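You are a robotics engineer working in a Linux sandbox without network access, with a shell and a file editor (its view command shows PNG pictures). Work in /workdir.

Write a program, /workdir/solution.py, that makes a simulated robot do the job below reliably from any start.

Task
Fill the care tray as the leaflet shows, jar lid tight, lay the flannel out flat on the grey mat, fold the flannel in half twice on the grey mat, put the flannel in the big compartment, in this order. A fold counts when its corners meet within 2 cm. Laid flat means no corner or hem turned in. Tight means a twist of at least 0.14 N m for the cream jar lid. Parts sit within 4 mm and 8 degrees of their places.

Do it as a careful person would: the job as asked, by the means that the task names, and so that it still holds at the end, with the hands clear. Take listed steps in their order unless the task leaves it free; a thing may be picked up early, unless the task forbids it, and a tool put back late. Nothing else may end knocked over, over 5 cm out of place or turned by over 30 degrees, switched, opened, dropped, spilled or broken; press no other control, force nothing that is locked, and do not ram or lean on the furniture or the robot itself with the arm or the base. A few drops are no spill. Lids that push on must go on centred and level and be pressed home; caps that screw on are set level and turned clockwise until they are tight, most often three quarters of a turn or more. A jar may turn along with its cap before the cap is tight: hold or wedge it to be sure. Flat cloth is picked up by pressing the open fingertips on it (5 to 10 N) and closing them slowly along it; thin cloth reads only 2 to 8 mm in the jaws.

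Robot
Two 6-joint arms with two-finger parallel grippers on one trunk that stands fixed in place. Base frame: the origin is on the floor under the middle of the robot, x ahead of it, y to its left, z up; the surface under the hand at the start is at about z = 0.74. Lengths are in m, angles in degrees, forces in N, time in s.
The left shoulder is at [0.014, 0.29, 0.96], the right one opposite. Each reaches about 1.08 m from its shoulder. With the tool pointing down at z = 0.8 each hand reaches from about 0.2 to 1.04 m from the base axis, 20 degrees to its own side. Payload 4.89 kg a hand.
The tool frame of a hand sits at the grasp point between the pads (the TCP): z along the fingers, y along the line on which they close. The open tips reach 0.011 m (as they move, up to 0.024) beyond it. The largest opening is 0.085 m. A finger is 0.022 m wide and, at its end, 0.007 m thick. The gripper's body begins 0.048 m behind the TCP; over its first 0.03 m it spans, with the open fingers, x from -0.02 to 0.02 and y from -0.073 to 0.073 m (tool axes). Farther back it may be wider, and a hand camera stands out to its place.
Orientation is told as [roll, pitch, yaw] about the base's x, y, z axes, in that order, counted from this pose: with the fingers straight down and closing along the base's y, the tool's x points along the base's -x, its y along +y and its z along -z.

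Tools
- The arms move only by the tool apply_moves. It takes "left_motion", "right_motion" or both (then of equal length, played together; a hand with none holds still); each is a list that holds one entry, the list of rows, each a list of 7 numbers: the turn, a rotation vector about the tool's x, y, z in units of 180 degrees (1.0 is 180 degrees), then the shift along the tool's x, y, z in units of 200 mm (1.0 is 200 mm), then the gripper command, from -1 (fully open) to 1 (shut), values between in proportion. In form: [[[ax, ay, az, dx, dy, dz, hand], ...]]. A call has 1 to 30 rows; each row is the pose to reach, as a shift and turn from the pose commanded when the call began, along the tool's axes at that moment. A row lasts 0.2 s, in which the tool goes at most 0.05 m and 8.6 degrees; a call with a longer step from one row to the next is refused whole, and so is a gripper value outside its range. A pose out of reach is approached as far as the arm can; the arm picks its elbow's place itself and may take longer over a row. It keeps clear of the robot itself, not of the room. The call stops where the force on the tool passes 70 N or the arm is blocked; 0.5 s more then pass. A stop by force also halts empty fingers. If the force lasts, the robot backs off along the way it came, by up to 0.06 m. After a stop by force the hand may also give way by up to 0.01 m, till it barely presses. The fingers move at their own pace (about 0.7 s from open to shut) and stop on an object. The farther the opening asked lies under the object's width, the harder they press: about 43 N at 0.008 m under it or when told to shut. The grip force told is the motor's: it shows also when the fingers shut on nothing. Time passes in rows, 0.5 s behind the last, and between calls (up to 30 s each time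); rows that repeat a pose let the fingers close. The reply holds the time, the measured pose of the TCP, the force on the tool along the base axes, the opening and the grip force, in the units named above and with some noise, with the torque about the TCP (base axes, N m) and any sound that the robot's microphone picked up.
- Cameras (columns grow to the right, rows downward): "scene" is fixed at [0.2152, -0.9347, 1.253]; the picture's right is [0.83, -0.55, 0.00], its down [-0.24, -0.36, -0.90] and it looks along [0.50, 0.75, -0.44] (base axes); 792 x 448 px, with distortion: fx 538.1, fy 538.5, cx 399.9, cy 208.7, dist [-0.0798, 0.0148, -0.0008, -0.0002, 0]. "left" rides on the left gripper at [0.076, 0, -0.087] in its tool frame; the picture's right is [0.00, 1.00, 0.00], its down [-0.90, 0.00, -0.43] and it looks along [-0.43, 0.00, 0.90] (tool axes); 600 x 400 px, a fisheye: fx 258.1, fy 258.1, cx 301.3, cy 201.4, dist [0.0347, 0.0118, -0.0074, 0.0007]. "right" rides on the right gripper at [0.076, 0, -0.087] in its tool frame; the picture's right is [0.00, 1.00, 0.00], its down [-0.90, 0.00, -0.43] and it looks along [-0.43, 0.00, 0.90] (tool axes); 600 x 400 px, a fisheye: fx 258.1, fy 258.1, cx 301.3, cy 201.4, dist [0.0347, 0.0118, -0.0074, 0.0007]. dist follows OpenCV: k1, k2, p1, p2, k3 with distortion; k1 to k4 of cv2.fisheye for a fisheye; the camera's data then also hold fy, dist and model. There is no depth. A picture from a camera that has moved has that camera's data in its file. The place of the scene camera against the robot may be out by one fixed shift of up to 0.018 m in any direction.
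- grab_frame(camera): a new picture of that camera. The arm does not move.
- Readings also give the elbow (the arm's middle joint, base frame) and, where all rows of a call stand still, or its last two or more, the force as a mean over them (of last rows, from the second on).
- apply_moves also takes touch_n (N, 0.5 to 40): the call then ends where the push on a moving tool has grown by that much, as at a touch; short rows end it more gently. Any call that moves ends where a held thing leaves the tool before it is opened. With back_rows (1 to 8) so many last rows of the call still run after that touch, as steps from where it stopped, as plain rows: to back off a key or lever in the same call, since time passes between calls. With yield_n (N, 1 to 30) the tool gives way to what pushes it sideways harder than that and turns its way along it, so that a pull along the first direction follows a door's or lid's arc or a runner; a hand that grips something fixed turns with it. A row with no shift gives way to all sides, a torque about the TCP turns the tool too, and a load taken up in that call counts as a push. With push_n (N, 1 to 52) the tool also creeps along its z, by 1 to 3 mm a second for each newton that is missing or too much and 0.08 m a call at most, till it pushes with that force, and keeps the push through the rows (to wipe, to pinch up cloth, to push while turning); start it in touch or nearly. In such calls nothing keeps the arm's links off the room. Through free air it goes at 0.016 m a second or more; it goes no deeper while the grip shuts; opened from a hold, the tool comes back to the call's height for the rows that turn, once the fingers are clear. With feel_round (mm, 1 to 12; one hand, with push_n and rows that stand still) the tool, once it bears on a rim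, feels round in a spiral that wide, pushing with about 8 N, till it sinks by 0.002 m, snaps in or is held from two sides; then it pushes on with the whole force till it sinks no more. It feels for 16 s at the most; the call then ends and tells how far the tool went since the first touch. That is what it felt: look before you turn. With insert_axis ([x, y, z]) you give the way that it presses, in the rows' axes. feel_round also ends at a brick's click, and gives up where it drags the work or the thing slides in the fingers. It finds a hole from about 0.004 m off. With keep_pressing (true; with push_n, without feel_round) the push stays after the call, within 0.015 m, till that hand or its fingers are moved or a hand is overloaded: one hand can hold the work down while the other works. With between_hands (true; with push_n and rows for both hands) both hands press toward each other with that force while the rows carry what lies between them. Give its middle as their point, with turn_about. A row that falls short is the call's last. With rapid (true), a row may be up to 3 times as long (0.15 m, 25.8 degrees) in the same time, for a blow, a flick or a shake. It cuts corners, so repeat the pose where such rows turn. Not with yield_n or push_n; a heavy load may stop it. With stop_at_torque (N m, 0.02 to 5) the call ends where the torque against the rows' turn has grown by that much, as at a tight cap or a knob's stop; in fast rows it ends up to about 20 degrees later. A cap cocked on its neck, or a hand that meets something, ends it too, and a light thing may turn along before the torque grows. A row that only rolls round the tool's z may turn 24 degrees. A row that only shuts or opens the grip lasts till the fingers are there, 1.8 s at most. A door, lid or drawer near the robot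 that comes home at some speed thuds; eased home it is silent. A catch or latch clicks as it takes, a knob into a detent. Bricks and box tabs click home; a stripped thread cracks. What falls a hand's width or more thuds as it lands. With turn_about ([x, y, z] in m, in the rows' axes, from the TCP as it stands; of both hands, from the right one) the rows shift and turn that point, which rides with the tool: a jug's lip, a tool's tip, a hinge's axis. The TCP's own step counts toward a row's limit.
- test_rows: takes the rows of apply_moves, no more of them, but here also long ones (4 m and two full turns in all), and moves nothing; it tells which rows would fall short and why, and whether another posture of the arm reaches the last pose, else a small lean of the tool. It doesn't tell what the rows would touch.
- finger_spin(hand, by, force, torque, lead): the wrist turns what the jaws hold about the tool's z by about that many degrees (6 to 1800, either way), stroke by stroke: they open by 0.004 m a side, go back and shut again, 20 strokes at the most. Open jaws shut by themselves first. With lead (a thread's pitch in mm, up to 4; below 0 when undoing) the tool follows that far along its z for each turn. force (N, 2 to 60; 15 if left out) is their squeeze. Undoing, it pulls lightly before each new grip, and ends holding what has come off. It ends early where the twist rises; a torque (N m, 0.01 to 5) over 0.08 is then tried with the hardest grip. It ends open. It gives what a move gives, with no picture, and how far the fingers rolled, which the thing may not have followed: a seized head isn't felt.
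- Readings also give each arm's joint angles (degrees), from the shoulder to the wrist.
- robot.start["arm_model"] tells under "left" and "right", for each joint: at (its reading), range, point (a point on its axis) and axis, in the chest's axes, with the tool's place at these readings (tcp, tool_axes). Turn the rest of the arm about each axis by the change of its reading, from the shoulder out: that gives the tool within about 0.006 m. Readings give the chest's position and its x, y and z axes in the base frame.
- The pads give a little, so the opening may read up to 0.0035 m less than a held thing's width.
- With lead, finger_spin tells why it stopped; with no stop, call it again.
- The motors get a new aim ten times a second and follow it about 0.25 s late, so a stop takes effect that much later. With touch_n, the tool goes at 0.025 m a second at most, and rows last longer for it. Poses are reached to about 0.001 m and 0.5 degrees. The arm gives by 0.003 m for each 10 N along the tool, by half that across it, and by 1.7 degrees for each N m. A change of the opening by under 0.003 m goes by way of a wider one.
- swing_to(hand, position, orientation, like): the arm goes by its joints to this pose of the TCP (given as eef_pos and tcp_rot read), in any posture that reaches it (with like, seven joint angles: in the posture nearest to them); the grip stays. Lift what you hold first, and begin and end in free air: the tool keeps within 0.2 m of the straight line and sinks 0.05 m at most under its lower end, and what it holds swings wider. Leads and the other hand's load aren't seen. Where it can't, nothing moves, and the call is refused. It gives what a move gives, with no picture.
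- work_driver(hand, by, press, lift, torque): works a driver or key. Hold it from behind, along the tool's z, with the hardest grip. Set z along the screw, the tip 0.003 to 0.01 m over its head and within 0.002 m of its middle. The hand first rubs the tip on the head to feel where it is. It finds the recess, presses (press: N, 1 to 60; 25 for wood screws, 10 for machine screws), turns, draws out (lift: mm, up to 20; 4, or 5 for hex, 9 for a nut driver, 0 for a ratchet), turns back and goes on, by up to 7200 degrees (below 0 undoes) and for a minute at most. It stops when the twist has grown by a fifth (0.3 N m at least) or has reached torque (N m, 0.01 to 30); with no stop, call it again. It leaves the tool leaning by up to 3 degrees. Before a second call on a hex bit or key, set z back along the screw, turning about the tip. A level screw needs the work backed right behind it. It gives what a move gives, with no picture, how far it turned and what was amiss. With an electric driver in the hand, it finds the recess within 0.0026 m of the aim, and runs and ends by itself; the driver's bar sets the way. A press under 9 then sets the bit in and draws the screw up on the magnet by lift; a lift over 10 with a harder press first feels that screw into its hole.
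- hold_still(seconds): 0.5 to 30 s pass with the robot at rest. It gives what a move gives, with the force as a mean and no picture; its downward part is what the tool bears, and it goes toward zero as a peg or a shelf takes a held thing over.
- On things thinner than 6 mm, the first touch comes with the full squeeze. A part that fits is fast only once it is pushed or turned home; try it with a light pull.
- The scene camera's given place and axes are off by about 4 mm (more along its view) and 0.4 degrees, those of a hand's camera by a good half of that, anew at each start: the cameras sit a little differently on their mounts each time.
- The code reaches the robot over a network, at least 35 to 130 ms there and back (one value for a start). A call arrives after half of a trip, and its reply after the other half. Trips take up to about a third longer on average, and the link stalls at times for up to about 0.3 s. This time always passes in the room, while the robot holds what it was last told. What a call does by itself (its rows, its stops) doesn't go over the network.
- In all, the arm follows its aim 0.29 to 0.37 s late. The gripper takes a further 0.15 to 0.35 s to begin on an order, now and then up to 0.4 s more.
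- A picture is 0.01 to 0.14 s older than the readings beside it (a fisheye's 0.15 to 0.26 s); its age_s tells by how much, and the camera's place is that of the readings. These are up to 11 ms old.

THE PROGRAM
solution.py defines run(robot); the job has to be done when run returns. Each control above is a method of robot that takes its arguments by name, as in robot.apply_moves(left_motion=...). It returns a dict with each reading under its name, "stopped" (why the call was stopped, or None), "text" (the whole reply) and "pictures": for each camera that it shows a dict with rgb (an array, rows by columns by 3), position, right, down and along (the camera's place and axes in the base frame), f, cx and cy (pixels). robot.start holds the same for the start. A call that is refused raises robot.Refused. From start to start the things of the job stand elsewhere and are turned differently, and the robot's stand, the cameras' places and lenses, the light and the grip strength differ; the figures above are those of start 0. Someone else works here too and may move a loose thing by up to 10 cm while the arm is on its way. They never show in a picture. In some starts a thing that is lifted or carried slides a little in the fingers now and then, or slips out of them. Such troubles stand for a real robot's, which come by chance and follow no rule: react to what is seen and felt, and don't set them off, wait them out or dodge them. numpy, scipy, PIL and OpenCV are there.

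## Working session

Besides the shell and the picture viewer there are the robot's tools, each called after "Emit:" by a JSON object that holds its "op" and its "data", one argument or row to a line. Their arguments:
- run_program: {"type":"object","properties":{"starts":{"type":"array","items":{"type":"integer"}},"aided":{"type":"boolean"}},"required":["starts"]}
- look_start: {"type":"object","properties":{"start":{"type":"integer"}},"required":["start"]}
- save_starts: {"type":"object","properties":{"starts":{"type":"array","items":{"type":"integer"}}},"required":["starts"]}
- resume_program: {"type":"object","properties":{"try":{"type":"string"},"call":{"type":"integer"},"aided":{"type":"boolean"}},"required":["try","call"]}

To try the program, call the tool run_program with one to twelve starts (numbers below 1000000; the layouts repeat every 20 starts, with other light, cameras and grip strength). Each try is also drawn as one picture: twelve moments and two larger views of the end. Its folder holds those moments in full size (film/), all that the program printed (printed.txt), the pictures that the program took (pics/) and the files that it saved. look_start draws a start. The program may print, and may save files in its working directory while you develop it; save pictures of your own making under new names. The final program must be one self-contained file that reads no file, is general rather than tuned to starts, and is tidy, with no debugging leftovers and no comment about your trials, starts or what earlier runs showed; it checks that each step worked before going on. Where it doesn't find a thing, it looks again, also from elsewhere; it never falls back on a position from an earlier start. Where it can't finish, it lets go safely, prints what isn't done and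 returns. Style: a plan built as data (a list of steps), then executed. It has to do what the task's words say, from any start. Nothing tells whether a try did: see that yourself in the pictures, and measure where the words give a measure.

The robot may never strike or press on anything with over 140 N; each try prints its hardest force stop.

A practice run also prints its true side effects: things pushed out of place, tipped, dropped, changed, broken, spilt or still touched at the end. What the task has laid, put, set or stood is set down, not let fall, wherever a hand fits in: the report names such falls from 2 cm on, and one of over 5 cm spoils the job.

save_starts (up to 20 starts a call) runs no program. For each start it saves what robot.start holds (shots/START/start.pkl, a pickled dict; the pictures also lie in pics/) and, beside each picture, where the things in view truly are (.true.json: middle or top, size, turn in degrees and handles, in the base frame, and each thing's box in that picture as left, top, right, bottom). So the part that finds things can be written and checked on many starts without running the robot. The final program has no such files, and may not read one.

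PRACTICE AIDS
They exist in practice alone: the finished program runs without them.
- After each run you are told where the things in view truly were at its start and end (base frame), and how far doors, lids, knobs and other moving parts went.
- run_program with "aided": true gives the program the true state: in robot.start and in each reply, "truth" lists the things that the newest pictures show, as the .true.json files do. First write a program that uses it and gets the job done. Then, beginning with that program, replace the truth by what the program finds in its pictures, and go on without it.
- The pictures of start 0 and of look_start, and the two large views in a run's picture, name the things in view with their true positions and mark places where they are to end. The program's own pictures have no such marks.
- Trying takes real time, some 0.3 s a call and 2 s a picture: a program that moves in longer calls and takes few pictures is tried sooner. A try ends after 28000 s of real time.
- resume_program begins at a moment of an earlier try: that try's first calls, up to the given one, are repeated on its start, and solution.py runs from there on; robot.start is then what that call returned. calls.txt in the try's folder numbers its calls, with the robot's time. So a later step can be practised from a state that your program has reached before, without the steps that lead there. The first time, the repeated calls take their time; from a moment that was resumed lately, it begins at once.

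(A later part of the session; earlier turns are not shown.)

```bash
cd /workdir && for s in 106 111 113 104 109; do echo "== $s"; grep -n -E "EXTENT|HANG|TROUBLE|AGAIN|LOC|SHOW.*(fold|stow)" runs/054_start$s/log.txt | cut -c1-200 | head -24; done; echo; awk '/EXTENT/{f=1} f' runs/054_start106/log.txt | cut -c1-220 | head -40
```

```text
== 106
96:HANG 0.0024 0.002
105:LOC fold1 [[135, 1, 0], [-130, 1, 1], [-137, -1, -1], [133, 0, -2]] [270.0, 133.0]
106:SHOW 90 fold1 s0.54 o0.51 gap 3 7 FL [[0.723, 0.099, 0.745], [0.473, 0.01, 0.746], [0.467, 0.006, 0.744], [0.721, 0.097, 0.743]] open 0.51 top 0.751
115:HANG 0.0024 0.0024
122:LOC fold2 [[1, 0, 4], [-7, -6, -2], [1, 5, -2], [5, 1, -1]] [134.0, 135.0]
123:SHOW 103 fold2 s0.27 o0.25 gap 13 FL [[0.633, 0.051, 0.749], [0.627, 0.043, 0.743], [0.631, 0.056, 0.743], [0.636, 0.053, 0.744]] open 0.25 top 0.768
124:EXTENT [0.1387, 0.1394]
128:AGAIN [0.6485, -0.3041, 0.74] -90.275 0.9106
133:HANG 0.0 0.008
139:LOC fold2 [[1, 1, 4], [-9, -6, -1], [2, 4, -1], [6, 1, -1]] [128.0, 134.0]
140:SHOW 115 fold2 s0.26 o0.24 gap 16 FL [[0.634, 0.053, 0.748], [0.627, 0.044, 0.743], [0.634, 0.057, 0.743], [0.639, 0.055, 0.743]] open 0.24 top 0.77
142:TROUBLE the right hand fell short
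145:BLOCKED AGAIN the left hand fell short
148:BLOCKED AGAIN the right hand fell short
208:TROUBLE the flannel does not lie flat
== 111
36:AGAIN [0.6435, -0.2295, 0.74] -168.6196 0.9358
130:HANG 0.002 0.0019
139:LOC fold1 [[133, 1, 0], [-135, -3, -2], [-132, 0, 1], [134, 2, 2]] [267.0, 133.0]
140:SHOW 121 fold1 s0.53 o0.51 gap 2 5 FL [[0.72, 0.248, 0.745], [0.47, 0.151, 0.743], [0.472, 0.155, 0.746], [0.721, 0.249, 0.747]] open 0.51 top 0.752
149:HANG 0.0028 0.0023
156:LOC fold2 [[6, 4, -1], [6, -8, -1], [-7, 0, -4], [-5, 4, 4]] [141.0, 136.0]
157:SHOW 134 fold2 s0.29 o0.27 gap 16 FL [[0.627, 0.215, 0.747], [0.631, 0.203, 0.747], [0.616, 0.206, 0.744], [0.617, 0.211, 0.752]] open 0.27 top 0.762
158:EXTENT [0.1458, 0.1407]
162:AGAIN [0.6434, -0.2298, 0.74] -168.5953 0.9469
167:HANG 0.0 0.0076
173:LOC fold2 [[7, 4, 0], [5, -8, 0], [-8, 0, -3], [-5, 5, 5]] [134.0, 137.0]
174:SHOW 146 fold2 s0.28 o0.26 gap 17 FL [[0.629, 0.215, 0.746], [0.631, 0.203, 0.746], [0.616, 0.206, 0.743], [0.617, 0.212, 0.751]] open 0.26 top 0.767
176:TROUBLE the right hand fell short
179:BLOCKED AGAIN the left hand fell short
212:TROUBLE the flannel does not lie flat
== 113
36:AGAIN [0.5938, -0.3636, 0.74] 177.8689 0.905
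195:HANG 0.0027 0.0023
204:LOC fold1 [[-130, -1, 9], [131, 1, -2], [134, -1, -3], [-135, 0, -5]] [266.0, 133.0]
205:SHOW 175 fold1 s0.53 o0.51 gap 3 14 FL [[0.477, 0.006, 0.757], [0.721, 0.099, 0.746], [0.724, 0.098, 0.745], [0.472, 0.005, 0.743]] open 0.51 top 0.757
214:HANG 0.0017 0.0027
221:LOC fold2 [[-4, 0, -3], [-2, -3, 3], [-2, 8, 1], [7, -5, 1]] [135.0, 137.0]
222:SHOW 188 fold2 s0.27 o0.26 gap 16 FL [[0.626, 0.058, 0.743], [0.629, 0.056, 0.749], [0.625, 0.067, 0.747], [0.638, 0.057, 0.747]] open 0.26 top 0.765
223:EXTENT [0.1416, 0.1414]
227:AGAIN [0.5941, -0.3638, 0.74] 177.8502 0.8994
232:HANG 0.0 0.0084
238:LOC fold2 [[-7, 0, -3], [-1, -4, 3], [0, 8, 0], [8, -4, 0]] [129.0, 137.0]
239:SHOW 200 fold2 s0.27 o0.26 gap 16 FL [[0.626, 0.058, 0.743], [0.633, 0.056, 0.749], [0.631, 0.068, 0.746], [0.642, 0.058, 0.746]] open 0.26 top 0.765
241:TROUBLE the right hand fell short
244:BLOCKED AGAIN the left hand fell short
247:BLOCKED AGAIN the left hand fell short
== 104
95:HANG 0.0023 0.0022
104:LOC fold1 [[-136, -1, -1], [-131, 0, 1], [133, 1, 1], [133, 0, -1]] [269.0, 133.0]
105:SHOW 88 fold1 s0.53 o0.50 gap 2 5 FL [[0.569, 0.154, 0.743], [0.573, 0.157, 0.745], [0.821, 0.248, 0.745], [0.821, 0.247, 0.743]] open 0.5 top 0.757
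114:HANG 0.0022 0.0024
121:LOC fold2 [[17, -5, -2], [-7, -1, -3], [-5, 3, 5], [-4, 2, -2]] [144.0, 136.0]
122:SHOW 101 fold2 s0.29 o0.27 gap 24 FL [[0.744, 0.211, 0.744], [0.72, 0.207, 0.743], [0.721, 0.211, 0.751], [0.722, 0.211, 0.744]] open 0.27 top 0.762
123:EXTENT [0.1546, 0.1388]
132:TROUBLE the second fold is not neat
210:HANG 0.0025 0.0021
219:LOC fold1 [[135, 2, -1], [128, 0, 0], [-130, -1, 4], [-134, 0, -3]] [267.0, 132.0]
220:SHOW 182 fold1 s0.53 o0.50 gap 7 8 FL [[0.827, 0.247, 0.745], [0.821, 0.243, 0.746], [0.577, 0.158, 0.75], [0.573, 0.158, 0.743]] open 0.5 top 0.759
229:HANG 0.0029 0.0039
236:LOC fold2 [[9, 4, 2], [5, -4, 5], [-20, 1, -3], [5, 0, -2]] [139.0, 135.0]
237:SHOW 195 fold2 s0.28 o0.26 gap 29 FL [[0.733, 0.217, 0.751], [0.732, 0.208, 0.754], [0.707, 0.205, 0.746], [0.731, 0.212, 0.747]] open 0.26 top 0.772
238:EXTENT [0.1415, 0.1374]
242:AGAIN [0.7436, -0.1777, 0.74] -88.8936 0.9441
247:HANG 0.0 0.0033
254:LOC stowed [[-3, 9, 1], [-3, -6, 2], [7, -4, -1], [-1, 2, -4]] [138.0, 133.0]
255:SHOW 208 stowed s0.27 o0.25 gap 15 FL [[0.594, -0.127, 0.757], [0.609, -0.127, 0.758], [0.606, -0.117, 0.755], [0.601, -0.125, 0.752]] open 0.25 top 0.776
264:LOC stowed [[-3, 8, 3], [-3, -7, 1], [7, -3, -1], [-1, 1, -3]] [138.0, 133.0]
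265:SHOW 215 stowed s0.27 o0.25 gap 16 FL [[0.595, -0.119, 0.757], [0.61, -0.118, 0.755], [0.606, -0.108, 0.753], [0.602, -0.117, 0.751]] open 0.25 top 0.775
274:LOC stowed [[-3, 1, 9], [-4, 0, 1], [10, -2, -6], [-2, 1, -4]] [134.0, 132.0]
275:SHOW 222 stowed s0.26 o0.25 gap 19 FL [[0.582, -0.13, 0.767], [0.584, -0.131, 0.759], [0.582, -0.117, 0.752], [0.582, -0.129, 0.754]] open 0.25 top 0.775
== 109
35:AGAIN [0.5832, -0.2276, 0.74] -105.1578 0.8855
115:AGAIN ['left']
211:HANG 0.002 0.0024
220:LOC fold1 [[-132, 0, -1], [-134, -3, -3], [135, 2, -3], [132, 1, 6]] [267.0, 132.0]
221:SHOW 188 fold1 s0.53 o0.50 gap 3 9 FL [[0.52, 0.107, 0.745], [0.519, 0.104, 0.743], [0.771, 0.198, 0.743], [0.769, 0.197, 0.752]] open 0.5 top 0.756
230:HANG 0.0042 0.003
237:LOC fold2 [[-4, 5, -5], [-5, -11, -4], [9, 2, 0], [0, 4, 7]] [139.0, 135.0]
238:SHOW 201 fold2 s0.28 o0.26 gap 19 FL [[0.67, 0.161, 0.745], [0.675, 0.145, 0.746], [0.683, 0.162, 0.75], [0.674, 0.161, 0.757]] open 0.26 top 0.761
239:EXTENT [0.1439, 0.1394]
243:AGAIN [0.5829, -0.2279, 0.74] -105.1406 0.9134
248:HANG 0.0 0.0046
255:LOC stowed [[-1, 5, -6], [0, -11, -2], [9, 1, 2], [-8, 5, 7]] [136.0, 138.0]
256:SHOW 214 stowed s0.28 o0.26 gap 19 FL [[0.47, -0.133, 0.749], [0.485, -0.137, 0.753], [0.476, -0.125, 0.757], [0.468, -0.14, 0.762]] open 0.26 top 0.773
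265:LOC stowed [[0, 3, -7], [0, -8, 0], [8, 2, 1], [-8, 3, 7]] [137.0, 138.0]
266:SHOW 221 stowed s0.28 o0.26 gap 17 FL [[0.442, -0.131, 0.748], [0.453, -0.133, 0.755], [0.444, -0.123, 0.756], [0.44, -0.139, 0.762]] open 0.26 top 0.768
275:LOC stowed [[-1, 3, -11], [1, -10, -5], [10, 4, -5], [-10, 3, 20]] [139.0, 141.0]
276:SHOW 228 stowed s0.29 o0.26 gap 32 FL [[0.446, -0.117, 0.747], [0.459, -0.119, 0.753], [0.448, -0.107, 0.753], [0.444, -0.126, 0.778]] open 0.26 top 0.778

EXTENT [0.1387, 0.1394]
#104 apply t=271  l [0.4781, 0.4726, 1.0206] [0.1, -0.2, -0.2] F[0.6, 0.1, 0.0] w0.0848
#105 apply t=274  r [0.7313, -0.3028, 0.9549] [0.3, -0.3, 0.0] F[-0.1, -0.4, -0.7] w0.0852
#106 pic right FL [[0.633, 0.051, 0.749], [0.627, 0.043, 0.743], [0.631, 0.056, 0.743], [0.636, 0.053, 0.744]] open 0.25 top 0.768
AGAIN [0.6485, -0.3041, 0.74] -90.275 0.9106
#107 apply t=279  r [0.5351, -0.0426, 0.8654] [8.1, -0.4, -74.3] F[0.7, -0.4, -0.9] w0.0404
#108 apply t=280  r [0.5385, -0.0368, 0.7815] [7.9, 0.1, -74.3] F[0.0, -0.2, -0.8] w0.0404
#109 apply t=282  r [0.5378, -0.0409, 0.7676] [7.9, 0.1, -74.3] F[-0.4, -0.6, 1.1] w0.0404
#110 apply t=286 {'push_n': 8} r [0.5594, -0.0331, 0.768] [8.0, 0.1, -74.1] F[-4.8, -0.3, 7.9] w0.0080
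HANG 0.0 0.008
#111 apply t=290 {'push_n': 7} r [0.5363, -0.0402, 0.7625] [8.5, -0.1, -74.1] F[4.1, 1.4, 5.6] w0.0496
#112 apply t=291  r [0.5305, -0.0429, 0.8777] [-0.3, 0.0, -74.0] F[-0.8, -0.3, 0.6] w0.0475
#113 apply t=295  r [0.4809, -0.4835, 1.0218] [0.2, 0.0, -0.3] F[-0.2, 0.6, 0.6] w0.0475
#114 apply t=298  l [0.6325, -0.0214, 0.9339] [-0.1, 0.2, 0.2] F[0.5, -0.9, 0.3] w0.0848
#115 pic left FL [[0.634, 0.053, 0.748], [0.627, 0.044, 0.743], [0.634, 0.057, 0.743], [0.639, 0.055, 0.743]] open 0.24 top 0.77
LOC fold2 [[1, 1, 4], [-9, -6, -1], [2, 4, -1], [6, 1, -1]] [128.0, 134.0]
SHOW 115 fold2 s0.26 o0.24 gap 16 FL [[0.634, 0.053, 0.748], [0.627, 0.044, 0.743], [0.634, 0.057, 0.743], [0.639, 0.055, 0.743]] open 0.24 top 0.77
#116 apply t=302  r [0.5412, -0.0299, 0.8663] [10.3, 3.5, -71.8] F[-1.6, -5.9, -0.9] w0.0396
TROUBLE the right hand fell short
#117 apply t=304  l [0.6346, -0.0175, 0.9331] [-2.6, 0.3, -2.1] F[5.0, 14.3, -3.0] w0.0848 r [0.5413, -0.0295, 0.8661] [10.6, 3.6, -71.8] F[-4.7, -14.6, 3.6] w0.0396
#118 apply t=304  l [0.6352, -0.0171, 0.9343] [-2.4, 0.5, -2.2] F[5.5, 16.1, -0.4] w0.0848 r [0.5416, -0.0291, 0.8677] [10.4, 3.8, -72.2] F[-4.9, -15.0, 1.0] w0.0396 right hand out of reach, approached as far as the arm 
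BLOCKED AGAIN the left hand fell short
#119 apply t=306  l [0.6352, -0.0172, 0.9344] [-2.4, 0.6, -2.2] F[5.6, 16.6, -0.6] w0.0848 r [0.5417, -0.0294, 0.8679] [10.3, 3.7, -72.1] F[-4.2, -16.0, 0.6] w0.0396
#120 apply t=307  l [0.6613, -0.0157, 0.9644] [0.3, 0.2, 0.4] F[-0.2, -0.3, -0.1] w0.0848 r [0.5135, -0.0279, 0.8971] [7.6, -0.2, -72.3] F[0.5, -0.2, -0.5] w0.0396
BLOCKED AGAIN the right hand fell short
#121 apply t=308  l [0.6613, -0.0155, 0.9645] [0.3, 0.2, 0.4] F[-0.5, -0.9, 0.1] w0.0848 r [0.5136, -0.0281, 0.8971] [7.6, -0.2, -72.3] F[0.2, -0.3, 1.0] w0.0396
#122 apply t=309  l [0.6926, -0.0136, 0.9955] [0.3, 0.2, 0.3] F[-0.6, 0.4, 1.0] w0.0848 r [0.4845, -0.0309, 0.9278] [7.6, -0.2, -72.3] F[0.7, 0.1, -0.3] w0.0396
#123 apply t=313  l [0.4792, 0.4751, 1.0167] [-0.3, -0.2, -0.2] F[-0.2, 0.0, 0.3] w0.0848 r [0.4789, -0.4836, 1.019] [0.2, 0.3, 0.1] F[0.3, 0.7, -1.1] w0.0396
CYCLE
#124 apply t=317  l [0.629, -0.0246, 1.011] [0.3, 0.1, 0.3] F[0.5, 0.6, -0.6] w0.0848
#125 pic left FL [[0.634, 0.053, 0.748], [0.627, 0.044, 0.743], [0.634, 0.057, 0.743], [0.639, 0.055, 0.743]] open 0.24 top 0.77
SHOW 125 inf s0.26 o0.24 FL [[0.634, 0.053, 0.748], [0.627, 0.044, 0.743], [0.634, 0.057, 0.743], [0.639, 0.055, 0.743]] open 0.24 top 0.77
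#126 apply t=320  l [0.6622, -0.0604, 0.8664] [-0.3, 0.0, -32.5] F[-0.3, -1.4, 0.1] w0.0343
#127 apply t=321  l [0.662, -0.0617, 0.7813] [0.1, -0.1, -32.9] F[0.1, -0.7, 0.0] w0.0343
#128 apply t=323  l [0.6603, -0.062, 0.7689] [0.1, -0.2, -32.4] F[-0.6, 0.4, 0.5] w0.0343
#129 apply t=333 {'push_n': 8} l [0.6618, -0.0623, 0.769] [-0.3, 0.4, -32.6] F[-0.3, -2.4, 7.7] w0.0047
#130 apply t=337  l [0.3667, -0.0934, 1.1417] [0.3, -0.2, -89.9] F[-0.3, 1.0, -1.0] w0.0040
#131 apply t=341  l [0.5692, 0.2068, 0.7758] [-0.1, 0.2, -89.8] F[0.2, 0.6, -0.1] w0.0040
#132 apply t=343  l [0.5688, 0.2067, 0.7752] [0.0, 0.3, -89.8] F[0.4, -1.0, 0.4] w0.0301
#133 apply t=344  l [0.5681, 0.2051, 0.8797] [0.0, 0.3, -89.8] F[0.1, 0.5, 0.2] w0.0301
```

```bash
cd /workdir && diff dev/e_cloth_053.py src/e_cloth.py | head -250; nproc; free -g | head -2
```

```text
71a72,79
>     def corner_tips(self, forward):
>         return [Tip(corner, 90, unit(self.middle - corner), 0) for corner in self.corners(self.box(forward)[0].yaw)]
> 
>     def blunt(self, forward):
>         """Which corners lack their very tips."""
>         areas = [((tip.xy - self.points) @ tip.inward > -0.008).sum() * self.chart.cell ** 2 for tip in self.corner_tips(forward)]
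>         return np.array(areas) > 2.5 * 0.008 ** 2
> 
116c124
<         cloth = spot_cloth(views, middle, 0.3)
---
>         cloth = spot_cloth(views, middle, 0.3, min(ground(job, middle), TABLE + COMPARTMENT_FLOOR) + 0.003)
129c137
< P = dict(side=0.257, ins=0.014, rest=2.5, rounds=25, bare=0.0, drag=0.012, d0=0.0035, ltilt=28, stilt=15, aoff=-0.0007, sweep=0.58, share=1.0, tol=0.007, until=1e9, iron=6, roll=3, pat=8, inner=0.035)
---
> P = dict(extent=0.15, side=0.257, ins=0.014, rest=2.5, rounds=25, bare=0.0, drag=0.012, d0=0.0035, ltilt=28, stilt=15, aoff=-0.0007, sweep=0.58, share=1.0, tol=0.007, until=1e9, iron=6, roll=3, pat=8, inner=0.035)
202a211,218
> def come_away(job, paths):
>     """Moves empty hands off the cloth; cloth that clings to a finger stops the call as it comes off."""
>     try:
>         job.arms.move(0.03, **paths)
>     except Blocked:
>         job.arms.move(0.03, **paths)
> 
> 
212c228
<         job.arms.move(0.02, **{hand: [job.arms.pose(hand).shifted(0.02 * UP)] for hand in nips})
---
>         come_away(job, {hand: [job.arms.pose(hand).shifted(0.02 * UP)] for hand in nips})
225,228c241
<     try:
<         arms.move(0.03, **paths)
<     except Blocked:         # cloth that clings to an open finger stops the call as it comes off
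<         arms.move(0.03, **paths)
---
>     come_away(job, paths)
250,252c263,264
< def iron(job, strokes, stretch):
<     """Presses the hands on two places of the cloth, draws them apart, and smooths each with a stroke of one fingertip."""
<     nips = {hand: Nip(place - 0.034 * way, way, 0.012, yaw=-30 * SIDE[hand]) for hand, (place, way) in strokes.items()}
---
> def stroke(job, nips, drags, length):
>     """Presses the fingertips on the cloth and drags it; then one finger holds it while the other strokes on."""
254c266
<     apart, track = unit(nips["left"].xy - nips["right"].xy), {}
---
>     track = {}
256,257c268
<         poses = [job.arms.pose(hand).shifted(at(SIDE[hand] * apart * share * stretch / 2, 0))
<                  for share in (0, 0, 0, 0, 0.25, 0.5, 0.75, 1, 1)]
---
>         poses = [job.arms.pose(hand).shifted(at(share * drags[hand], 0)) for share in (0, 0, 0, 0, 0.25, 0.5, 0.75, 1, 1)]
259,262c270,274
<         track[hand] += [(poses[-1].shifted(at(nip.closing * (opening - nip.opening) / 2, tip_length(opening) - tip_length(nip.opening))), opening)
<                         for opening in [*np.linspace(nip.opening, 0.068, 15), 0.068]]
<     press_through(job, track, P["iron"])
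<     lift_off(job, HANDS)
---
>         for more in [*np.linspace(0, length, 1 + round(length / 0.004)), length]:
>             shift = at(nip.closing * more / 2, tip_length(nip.opening + more) - tip_length(nip.opening))
>             track[hand].append((poses[-1].shifted(shift), nip.opening + more))
>     press_through(job, track, 6)
>     lift_off(job, nips)
265,272c277,281
< def roll_out(job, hand, corner, way):
<     """Brings out a corner that is turned under, by drawing the cloth above it inward and part of the way back."""
<     nip = Nip(corner, across(way), 0.007, yaw=-30 * SIDE[hand])
<     touch_down(job, {hand: nip})
<     now = job.arms.pose(hand)
<     path = np.r_[0, 0, 0, np.linspace(0, -0.028, 12), -0.028, np.linspace(-0.028, -0.012, 7), -0.012]
<     press_through(job, {hand: [(now.shifted(at(way * distance, 0)), nip.opening) for distance in path]}, 8)
<     lift_off(job, [hand])
---
> def iron(job, strokes, stretch):
>     """Draws two places of the cloth apart and strokes over each."""
>     nips = {hand: Nip(place - 0.034 * way, way, 0.012, yaw=-30 * SIDE[hand]) for hand, (place, way) in strokes.items()}
>     apart = unit(nips["left"].xy - nips["right"].xy)
>     stroke(job, nips, {hand: SIDE[hand] * apart * stretch / 2 for hand in HANDS}, 0.056)
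300c309
<     def pull_taut(self, middle, height, turn):
---
>     def pull_taut(self, middle, height):
302c311
<             apart = self.at(middle, height, turn, slack=max(-0.11, self.span - 1.42 * CLOTH))
---
>             apart = self.at(middle, height, slack=max(-0.11, self.span - 1.42 * CLOTH))
356c365
< def spread(job, cloth, tips, neat, turn=0.0):
---
> def spread(job, cloth, tips, neat):
370c379,380
<         nips[hand] = Nip(hem + 0.013 * inward, sideways, 0.032, 0.5) if neat else Nip(tip.xy + 0.016 * tip.inward, inward, 0.034)
---
>         nips[hand] = (Nip(hem + 0.013 * inward, sideways, 0.032, 0.5) if neat
>                       else Nip(tip.xy + 0.018 * tip.inward, across(tip.inward), 0.034))
372,373c382,383
<     way = heading(turn + (180 if neat and inward[0] > 0 else 0))
<     lane = job.mat.xy + ((min(-0.03, 0.63 - job.mat.p[0]), 0.02) if turn else (0, 0.005) if neat else (0, 0.04))
---
>     way = heading(180 if neat and inward[0] > 0 else 0)
>     lane = job.mat.xy + (0, 0.005 if neat else 0.04)
377c387
<         back, ahead = 0.22 if turn else min(0.26 if neat else 0.33, lane[0] - 0.35), 0.1 if neat else 0.115
---
>         back, ahead = min(0.26 if neat else 0.33, lane[0] - 0.35), 0.1 if neat else 0.115
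383,384c393,394
<                               line.turn + share ** 2 * (turn - line.turn)) for share in np.linspace(0, 1, 5)))
<     line.pull_taut(start, high, turn)
---
>                               (1 - share ** 2) * line.turn) for share in np.linspace(0, 1, 5)))
>     line.pull_taut(start, high)
386,388c396,398
<     line.move(0.03, *(line.at(start + distance * way, height, turn) for distance, height in ramp),
<               line.at(end - 0.05 * way, 0.03, turn), line.at(end, 0.004, turn))
<     log("SPREAD", neat, way[0], line.span, turn)
---
>     line.move(0.03, *(line.at(start + distance * way, height) for distance, height in ramp),
>               line.at(end - 0.05 * way, 0.03), line.at(end, 0.004))
>     log("SPREAD", neat, way[0], line.span, 0)
438c448
<     return cloth.share > 0.98 and size.min() > CLOTH - 0.006 and (np.abs(corners) < MAT_SIZE / 2 - 0.003).all()
---
>     return cloth.share > 0.96 and size.min() > CLOTH - 0.014 and (np.abs(corners) < MAT_SIZE / 2 - 0.003).all()
441,444c451,454
< def smooth_corners(job, cloth, tolerance):
<     """Irons the flannel square along its diagonals and rolls out stubborn corners; tells whether it then lies flat."""
<     before, rolled = np.full(4, np.inf), np.zeros(4, bool)
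<     for attempt in range(7):
---
> def smooth_corners(job, cloth, lenient):
>     """Irons the flannel square along its diagonals; tells whether it then lies flat."""
>     before = np.inf
>     for attempt in range(6):
453c463,464
<         log("flat?", cloth.share, cloth.box(job.mat.yaw)[1], sizes, "short", short, "sides", sides)
---
>         blunt = cloth.blunt(job.mat.yaw)
>         log("flat?", cloth.share, cloth.box(job.mat.yaw)[1], sizes, blunt, "short", short, "sides", sides)
456,457c467,468
<         poor = sizes >= tolerance
<         whole = cloth.share > P["share"] and sides.min() > P["side"]
---
>         poor = sizes > 0.013 if lenient else (sizes > 0.007) | blunt
>         whole = cloth.share > 1.0 and sides.min() > CLOTH - 0.003
460,461c471,472
<         stubborn = poor & (sizes > before - 0.002)
<         if (stubborn & rolled).any() or (attempt > 1 and not whole and not poor.any()):
---
>         amiss = sizes[poor].sum() + 0.01 * (blunt & poor).sum() + 2 * max(CLOTH - 0.003 - sides.min(), 0) + 0.004 * (not whole)
>         if amiss > max(before - 0.004, 0):
464,466c475
<         show(job, cloth, "iron" + ",".join("%d%s" % (1e3 * size, "r" * int(r)) for size, r in zip(sizes, stubborn)) + "k%d" % (1e3 * (short[0] - short[1])))
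<         for k in np.flatnonzero(stubborn):
<             roll_out(job, "left" if k in (1, 2) else "right", corners[k], ways[k])
---
>         show(job, cloth, "iron" + ",".join("%d%s" % (1e3 * size, "b" * int(r)) for size, r in zip(sizes, blunt)) + "k%d" % (1e3 * (short[0] - short[1])))
472c481
<         before, rolled = np.where(stubborn, np.inf, sizes), rolled | stubborn
---
>         before = amiss or np.inf
480c489
<     missed, held, shares = [], [], []
---
>     missed, held, shares, neat_spreads = [], [], [], 0
491c500
<             if spread_out(job, cloth) and smooth_corners(job, cloth, P["tol"] + 0.0005 * max(attempt - 6, 0)):
---
>             if (neat_spreads or not attempt) and spread_out(job, cloth) and smooth_corners(job, cloth, attempt > 12):
494,497c503,504
<             shares.append(cloth.share)
<             patience = 2 if cloth.share > 0.9 else 3
<             stalled = len(shares) > patience and max(shares[-patience:]) < max(shares[:-patience]) + 0.06
<             shares = [] if stalled else shares
---
>             shares = [*shares, cloth.share] if cloth.share < 0.8 else []
>             stalled = len(shares) > 3 and max(shares[-3:]) < max(shares[:-3]) + 0.06
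499,502c506,514
<             if cost > 9 or cloth.share < 0.3 or (stalled and cloth.share < 0.8):
<                 tips = [best_tip(job, cloth, shunned, 90 * stalled)]
<             show(job, cloth, "%.1f" % cost, tips)
<             if len(tips) == 1:
---
>             tucked = spread_out(job, cloth) and cloth.blunt(job.mat.yaw).any()
>             if cloth.share > 0.9 and neat_spreads > (0 if tucked else 1):
>                 tips, neat_spreads = cloth.corner_tips(job.mat.yaw)[:2], 0
>                 show(job, cloth, "flip", tips)
>                 held = spread(job, cloth, tips, False)
>             elif cost > 9 or cloth.share < 0.3 or stalled:
>                 tips, neat_spreads = [best_tip(job, cloth, shunned, 90 * stalled)], 0
>                 shares = [] if stalled else shares
>                 show(job, cloth, "%.1f" % cost, tips)
505,506c517,520
<                 square = all(abs(tip.angle - 90) < 20 for tip in tips)
<                 held = spread(job, cloth, tips, cloth.share > (0.55 if square else 0.8), -50 * stalled)
---
>                 neat = cloth.share > (0.55 if all(abs(tip.angle - 90) < 20 for tip in tips) else 0.8)
>                 neat_spreads = neat_spreads + 1 if neat else 0
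>                 show(job, cloth, "%.1f" % cost, tips)
>                 held = spread(job, cloth, tips, neat)
560,562c574
<     cloth = job.cloth
<     corners = cloth.corners(cloth.box(SPINE)[0].yaw)[1:3]
<     spread(job, cloth, [Tip(corner, 90, unit(cloth.middle - corner), 0) for corner in corners], True)
---
>     spread(job, job.cloth, job.cloth.corner_tips(SPINE)[1:3], True)
565c577
< def open_square(job):
---
> def open_square(job, forward):
568,570c580
<     cloth = job.cloth
<     corner = cloth.corners(cloth.box(SPINE)[0].yaw)[2]
<     drag_out(job, Tip(corner, 90, unit(cloth.middle - corner), 0), 0.04)
---
>     drag_out(job, job.cloth.corner_tips(forward)[2], 0.04)
596,597c606,608
<     if cloth.extent(SPINE).max() > 0.1435:
<         open_square(job)
---
>     log("EXTENT", cloth.extent(SPINE))
>     if cloth.extent(SPINE).max() > P["extent"]:
>         open_square(job, SPINE)
634a646,655
>     for k in P["ops"]:
>         box, _ = cloth.box(yaw + 90)
>         along, left = box.R[:2, 0], box.R[:2, 1]
>         if k == "L":
>             stroke(job, {"right": Nip(box.xy + 0.035 * along - 0.026 * left, left, 0.045)}, {"right": np.zeros(2)}, 0.04)
>         else:
>             stroke(job, {"right": Nip(box.xy + 0.013 * along + 0.047 * left, along, 0.012, yaw=yaw)}, {"right": 0.007 * along}, 0.04)
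>         cloth = see_cloth(job, middle, 0.28)
>         log("OP", k, cloth.extent(yaw + 90))
>         show(job, cloth, "stowed")
2
               total        used        free      shared  buff/cache   available
Mem:               3           0           3           0           0           3
```

```bash
cd /workdir && cat dev/an6.py; python3 dev/an6.py 046 047 052 053 054 2>&1 | cut -c1-200 | tail -50; for r in 052 053 054; do for d in runs/${r}_start*; do grep -B2 "^HANG 0.0 " $d/log.txt | grep -v "^--" | cut -c1-130 | sed "s|^|$(basename $d) |" | grep -v "^.* HANG"; done; done | tail -50
```

```text
import sys, glob, re, numpy as np
def nums(s): return np.array([float(x) for x in re.findall(r'-?\d+\.?\d*(?:e-?\d+)?', s)])
def FL(l): return nums(l.split('FL [')[1].split('open')[0]).reshape(4,3)
for d in sorted(sum((glob.glob('/workdir/runs/%s_start*'%r) for r in sys.argv[1:]),[])):
    L=open(d+'/log.txt').read().split('\n')
    for i,l in enumerate(L):
        if l.startswith('SHOW') and ' stowed ' in l:
            js=[k for k in range(i) if 'push_n' in L[k] and ' r [' in L[k] and float(re.search(r' w([\d.]+)',L[k]).group(1))<0.011]
            if not js: continue
            j=js[-1]; ks=[k for k in range(j) if ' pic ' in L[k] and 'FL [' in L[k]]
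            if not ks: continue
            T0=FL(L[ks[-1]]); T1=FL(l); m=re.search(r' r \[(.*?)\] \[(.*?)\] F\[(.*?)\] w([\d.]+)',L[j]); y0=nums(m.group(2))[2]
            e=[k for k in range(j,i) if ' r [' in L[k] and 'w0.00' in L[k]][-1]; y1=nums(re.search(r' r \[(.*?)\] \[(.*?)\]',L[e]).group(2))[2]
            def loc(T,y):
                u=np.array([np.cos(np.radians(y+90)),np.sin(np.radians(y+90)),0]); v=np.array([-u[1],u[0],0]); c=T-T.mean(0); return np.c_[c@u,c@v,c[:,2]]*1e3
            A,B=loc(T0,y0),loc(T1,y1); o=np.argsort(A[:,2]+B[:,2]); g=lambda X:np.linalg.norm(X[:,None]-X[None],axis=-1).max()
            V=[x for x in L[:i] if x.startswith('VARIANT')]
            print(d[14:].replace('_start',':').ljust(8),'w %.1f'%(float(m.group(4))*1e3),'gap %3d->%3d'%(g(A),g(B)),'d_along',' '.join('%4.0f'%x for x in (B-A)[o,0]),' d_lat',' '.join('%4.0f'%x for x in (B-A)[o,1]),' z',' '.join('%3.0f'%x for x in B[o,2]-B[:,2].min()),V[-1][8:70] if V else '')
046:102  w 8.1 gap  15->104 d_along  -20   31  -48   36  d_lat   19  -35   42  -27  z   2   0   3  17 
046:117  w 3.9 gap  27-> 33 d_along    1   10    2  -13  d_lat   -3    4   -7    5  z   0   4  13  10 
046:87   w 3.3 gap  25-> 17 d_along    7   -2   -2   -3  d_lat   -2    1   -2    3  z   0   1   6   6 
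047:105  w 3.5 gap  16-> 13 d_along    5   -2    2   -5  d_lat    1    5   -4   -1  z   0   1   5   9 
047:108  w 5.6 gap  23-> 25 d_along    1    3   -2   -2  d_lat    1    1   -2    0  z   1   0   2   5 
047:114  w 3.3 gap  42-> 33 d_along    5    5    5  -15  d_lat    3   -1   -4    3  z   0   1   6  11 
047:81   w 4.0 gap  31-> 27 d_along   -2    1    1    0  d_lat    3    9   -6   -5  z   0   0   6  15 
047:87   w 4.1 gap  23-> 26 d_along   -1    3   -2    1  d_lat   11   -2   -3   -5  z   0   8   8  11 
047:94   w 4.4 gap  22-> 29 d_along   13    2   -8   -7  d_lat   -6    2    1    4  z   0   1   1   9 
047:99   w 3.7 gap  26-> 22 d_along   -0   -3   -2    5  d_lat    2    1    1   -3  z   0   4   5   5 
052:102  w 3.6 gap  33-> 31 d_along    4   -3    7   -7  d_lat    0    1   -2    1  z   0   6   8  10 
052:105  w 3.8 gap  30-> 23 d_along   12   -2   -3   -8  d_lat   -0   -4    6   -1  z   0   1   7  11 
052:114  w 3.8 gap  45-> 25 d_along   -2   15   -6   -7  d_lat    3   -6   -2    5  z   0   0   5  16 
052:117  w 8.0 gap  14->156 d_along   32  -30   35  -36  d_lat  -79   53   -6   32  z   0   4   0  10 
052:81   w 4.4 gap  14-> 10 d_along    6   -0   -2   -3  d_lat   -3    1   -1    3  z   0   5   6  10 
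052:83   w 6.7 gap  13-> 23 d_along    0    4    5  -10  d_lat    2   -3   -6    6  z   0  11  12  11 
052:84   w 3.6 gap  17-> 22 d_along    3   -2    2   -3  d_lat    3    4   -5   -3  z   0   1   6  18 
052:87   w 3.2 gap  31-> 26 d_along   11    1  -11   -1  d_lat   -3   -8    7    3  z   0   5   7  14 
052:99   w 3.2 gap  14-> 17 d_along    7    0    1   -8  d_lat    0    3    0   -4  z   0   4   5   7 
053:80   w 4.0 gap  15->  9 d_along    5   -1   -3   -1  d_lat   -3    2    0    1  z   0   0   4   7 
053:82   w 3.3 gap  15-> 26 d_along    5   -1   -1   -3  d_lat    5    5    3  -12  z   0   2   6  10 
053:86   w 4.5 gap  18-> 18 d_along    9   -1   -2   -7  d_lat   -2    0    1    1  z   0   3   9   9 
053:89   w 4.7 gap  12-> 14 d_along    5    1    2   -9  d_lat   -2    1   -2    3  z   0   0   6   7 
053:96   w 4.0 gap  13-> 18 d_along    2    4    1   -7  d_lat    3    2   -3   -1  z   0   0   5  11 
053:98   w 5.4 gap  20-> 28 d_along    4   -3    0   -2  d_lat    1    8   -7   -2  z   0   2  18  25 
054:104  w 3.3 gap  29-> 15 d_along   -6   26  -12   -8  d_lat    2   -5    5   -2  z   0   3   5   6 
054:104  w 3.3 gap  29-> 16 d_along   -7   27  -12   -8  d_lat    2   -4    5   -2  z   0   2   6   4 
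054:104  w 3.3 gap  29-> 19 d_along   29   -8   -9  -12  d_lat   -1    1    3   -3  z   0   2   7  15 
054:109  w 4.6 gap  19-> 19 d_along    3    4    0   -8  d_lat   -1    1   -1    1  z   0   4   8  13 
054:109  w 4.6 gap  19-> 17 d_along    4    5   -1   -8  d_lat   -3    3    1   -1  z   0   7   8  14 
054:109  w 4.6 gap  19-> 32 d_along    3    5    1  -10  d_lat   -2    2    2   -1  z   0   6   6  31 
053_start80 #119 apply t=299  r [0.5393, 0.0079, 0.7677] [7.9, -0.1, -69.8] F[-0.5, -0.3, 2.9] w0.0398
053_start80 #120 apply t=304 {'push_n': 8} r [0.562, 0.0152, 0.7697] [8.5, 0.1, -70.0] F[1.9, -1.1, 6.8] w0.0040
053_start82 #143 apply t=353  r [0.582, 0.0616, 0.7689] [7.7, -0.3, -72.0] F[-0.6, 0.2, -0.2] w0.0401
053_start82 #144 apply t=358 {'push_n': 8} r [0.605, 0.068, 0.7684] [8.1, 0.1, -72.0] F[-4.2, -1.1, 5.8] w0.0033
053_start86 #126 apply t=317  r [0.5365, -0.0381, 0.7677] [7.9, -0.1, -71.9] F[-0.3, 0.7, 2.2] w0.0404
053_start86 #127 apply t=321 {'push_n': 8} r [0.5574, -0.0313, 0.7683] [8.0, 0.1, -72.1] F[-2.5, -1.6, 5.3] w0.0045
053_start89 #121 apply t=298  r [0.5865, 0.0575, 0.7685] [7.9, 0.2, -69.4] F[0.6, 0.7, 0.5] w0.0400
053_start89 #122 apply t=302 {'push_n': 8} r [0.6083, 0.0664, 0.7684] [7.9, 0.0, -69.8] F[-4.1, -1.3, 7.4] w0.0047
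053_start96 #111 apply t=284  r [0.5354, 0.1601, 0.7675] [7.7, -0.2, -69.5] F[0.1, 0.4, -0.3] w0.0397
053_start96 #112 apply t=288 {'push_n': 8} r [0.557, 0.1683, 0.7683] [8.4, 0.0, -69.8] F[-4.9, -1.4, 7.7] w0.0040
053_start98 #144 apply t=373  r [0.5874, 0.0132, 0.7684] [7.9, 0.0, -72.8] F[0.5, 0.2, 0.6] w0.0401
053_start98 #145 apply t=377 {'push_n': 8} r [0.6081, 0.02, 0.7684] [8.2, 0.0, -73.1] F[-4.8, -1.3, 7.4] w0.0054
054_start104 #201 apply t=554  r [0.6393, 0.1146, 0.7676] [8.0, -0.2, -70.7] F[-0.1, -0.5, 1.3] w0.0398
054_start104 #202 apply t=558 {'push_n': 8} r [0.6593, 0.122, 0.7686] [7.7, 0.4, -70.6] F[-3.7, -0.2, 5.1] w0.0033
054_start106 #109 apply t=282  r [0.5378, -0.0409, 0.7676] [7.9, 0.1, -74.3] F[-0.4, -0.6, 1.1] w0.0404
054_start106 #110 apply t=286 {'push_n': 8} r [0.5594, -0.0331, 0.768] [8.0, 0.1, -74.1] F[-4.8, -0.3, 7.9] w0.0080
054_start109 #207 apply t=539  r [0.5856, 0.0616, 0.7676] [7.7, -0.1, -70.6] F[0.5, -0.1, 3.0] w0.0404
054_start109 #208 apply t=543 {'push_n': 8} r [0.6077, 0.0694, 0.7685] [8.0, 0.3, -71.1] F[-5.4, -1.0, 7.0] w0.0046
054_start111 #140 apply t=372  r [0.5339, 0.1069, 0.769] [8.1, 0.0, -69.6] F[-1.1, 0.4, 0.6] w0.0398
054_start111 #141 apply t=376 {'push_n': 8} r [0.5533, 0.1149, 0.768] [7.9, 0.1, -70.0] F[-5.8, -0.8, 8.8] w0.0076
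054_start113 #194 apply t=511  r [0.536, -0.0349, 0.7683] [8.0, 0.1, -72.8] F[0.5, -0.6, 0.5] w0.0399
054_start113 #195 apply t=515 {'push_n': 8} r [0.5587, -0.0262, 0.7682] [8.0, 0.0, -73.0] F[-4.4, -0.6, 5.9] w0.0084
054_start115 #155 apply t=392  r [0.5864, 0.1106, 0.7675] [7.9, 0.0, -70.6] F[-0.1, -0.1, 1.8] w0.0402
054_start115 #156 apply t=396 {'push_n': 8} r [0.6073, 0.1199, 0.7687] [8.4, 0.2, -70.9] F[-4.3, -0.4, 7.4] w0.0064
054_start116 #155 apply t=434  r [0.5384, 0.1613, 0.7688] [7.8, 0.2, -69.2] F[0.6, 0.4, 0.3] w0.0401
054_start116 #156 apply t=438 {'push_n': 8} r [0.5602, 0.1692, 0.768] [8.2, 0.0, -69.2] F[-3.8, -2.1, 7.5] w0.0080
```

```bash
cd /workdir && grep -n -E "AGAIN|TROUBLE|SHOW|MISSED|BLOCKED" runs/054_start101/log.txt | cut -c1-170 | tail -20; grep -n -A22 "AGAIN \[" runs/054_start101/log.txt | cut -c1-240 | tail -45
```

```text
32:SHOW 27 inf s0.26 o0.25 FL [[0.576, 0.344, 0.741], [0.675, 0.302, 0.741], [0.76, 0.264, 0.744], [0.683, 0.407, 0.741]] open 0.25 top 0.791
43:SHOW 37 5.1 s0.41 o0.40 FL [[0.549, 0.007, 0.744], [0.645, 0.151, 0.75], [0.634, 0.336, 0.779], [0.653, 0.162, 0.745]] open 0.4 top 0.779
50:AGAIN ['right']
80:TROUBLE the flannel is not to be seen
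101:TROUBLE the flannel is not to be seen
122:TROUBLE the flannel is not to be seen
143:TROUBLE the flannel is not to be seen
164:TROUBLE the flannel is not to be seen
185:TROUBLE the flannel is not to be seen
206:TROUBLE the flannel is not to be seen
227:TROUBLE the flannel is not to be seen
248:TROUBLE the flannel is not to be seen
50:AGAIN ['right']
51-#43 apply t=92  r [0.6294, 0.0876, 0.7844] [-0.2, 0.2, -28.1] F[0.0, -0.2, -0.1] w0.0000
52-#44 apply t=94  r [0.63, 0.0898, 0.8632] [0.3, -0.1, -28.1] F[-0.1, -0.2, 0.5] w0.0400
53-#45 apply t=95  r [0.6297, 0.0899, 0.7835] [0.1, 0.1, -28.1] F[0.1, 0.0, -0.1] w0.0400
54-#46 apply t=97  r [0.6314, 0.0898, 0.7678] [0.1, 0.1, -28.1] F[1.0, 0.5, 0.6] w0.0400
55-#47 apply t=103 {'push_n': 8} r [0.6315, 0.0903, 0.7708] [-0.1, -0.4, -28.0] F[0.5, 1.3, 7.3] w0.0034
56-#48 apply t=106  l [0.3489, 0.2621, 1.0913] [-0.2, -0.1, -137.3] F[-0.4, 0.2, -0.3] w0.0021 r [0.3501, 0.0141, 1.0927] [-0.5, 0.3, -30.2] F[1.4, 0.2, 0.5] w0.0023
57-#49 apply t=110 {'touch_n': 2.5} l [0.3499, 0.2823, 1.0928] [0.0, 0.3, -137.7] F[-0.1, -2.2, -0.4] w0.0021 r [0.3506, -0.0113, 1.0936] [0.1, 0.1, -30.3] F[-0.3, 1.6, 0.1] w0.0023 stopped in row 15 (right hand): touch
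58-#50 apply t=115  l [0.7922, 0.2775, 0.7691] [-0.1, -0.2, -137.1] F[-0.2, -0.9, -0.8] w0.0021 r [0.792, -0.0079, 0.7711] [0.1, 0.2, -30.2] F[-2.1, 2.2, 2.9] w0.0023
59-SPREAD False 1.0 0.2876 0
60-#51 apply t=118  l [0.7923, 0.2776, 0.7694] [-0.1, -0.2, -137.1] F[-0.1, -0.2, -0.1] w0.0303 r [0.792, -0.0073, 0.7719] [0.0, 0.1, -30.3] F[-0.4, 0.4, -0.1] w0.0302
61-#52 apply t=120  l [0.7926, 0.2793, 0.88] [0.1, 0.0, -137.1] F[0.3, 0.6, 0.5] w0.0303 r [0.7921, -0.0092, 0.8767] [0.0, 0.2, -30.3] F[-0.2, 0.7, -0.1] w0.0302
62-#53 apply t=124  r [0.4823, -0.3847, 1.0203] [0.1, -0.4, 0.0] F[-0.6, -0.9, -0.2] w0.0302
63-#54 apply t=129  l [0.6768, 0.1262, 1.0113] [0.2, -0.1, 0.1] F[0.0, -0.3, -0.1] w0.0847
64-#55 pic left FL [[0.518, -0.384, 0.892], [0.506, -0.421, 0.87], [0.607, -0.266, 0.752], [0.514, -0.285, 0.761]] open 0.21 top 1.0
65-#56 apply t=132  l [0.7007, 0.3466, 1.0745] [-0.1, -0.2, 0.1] F[0.4, 0.0, 0.6] w0.0847
66-#57 pic left FL [[0.518, -0.382, 0.892], [0.507, -0.42, 0.87], [0.607, -0.265, 0.752], [0.514, -0.285, 0.761]] open 0.21 top 1.0
67-#58 apply t=135  l [0.6964, 0.0935, 1.0692] [-0.2, 0.2, -0.4] F[0.0, 0.6, -0.4] w0.0847
68-#59 pic left FL [[0.516, -0.383, 0.892], [0.506, -0.421, 0.87], [0.606, -0.265, 0.752], [0.514, -0.284, 0.761]] open 0.21 top 1.0
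69-#60 apply t=138  l [0.5005, 0.2466, 1.0734] [0.1, -0.2, 0.1] F[-0.3, 1.1, -0.1] w0.0847
70-#61 pic left FL [[0.515, -0.382, 0.892], [0.507, -0.42, 0.87], [0.606, -0.265, 0.751], [0.514, -0.284, 0.761]] open 0.21 top 1.0
71-#62 apply t=141  l [0.5502, -0.0061, 1.0737] [-0.1, 0.1, 0.1] F[0.2, 0.1, -0.2] w0.0847
72-#63 pic left FL [[0.517, -0.383, 0.892], [0.506, -0.421, 0.87], [0.606, -0.265, 0.751], [0.514, -0.284, 0.761]] open 0.21 top 1.0
```

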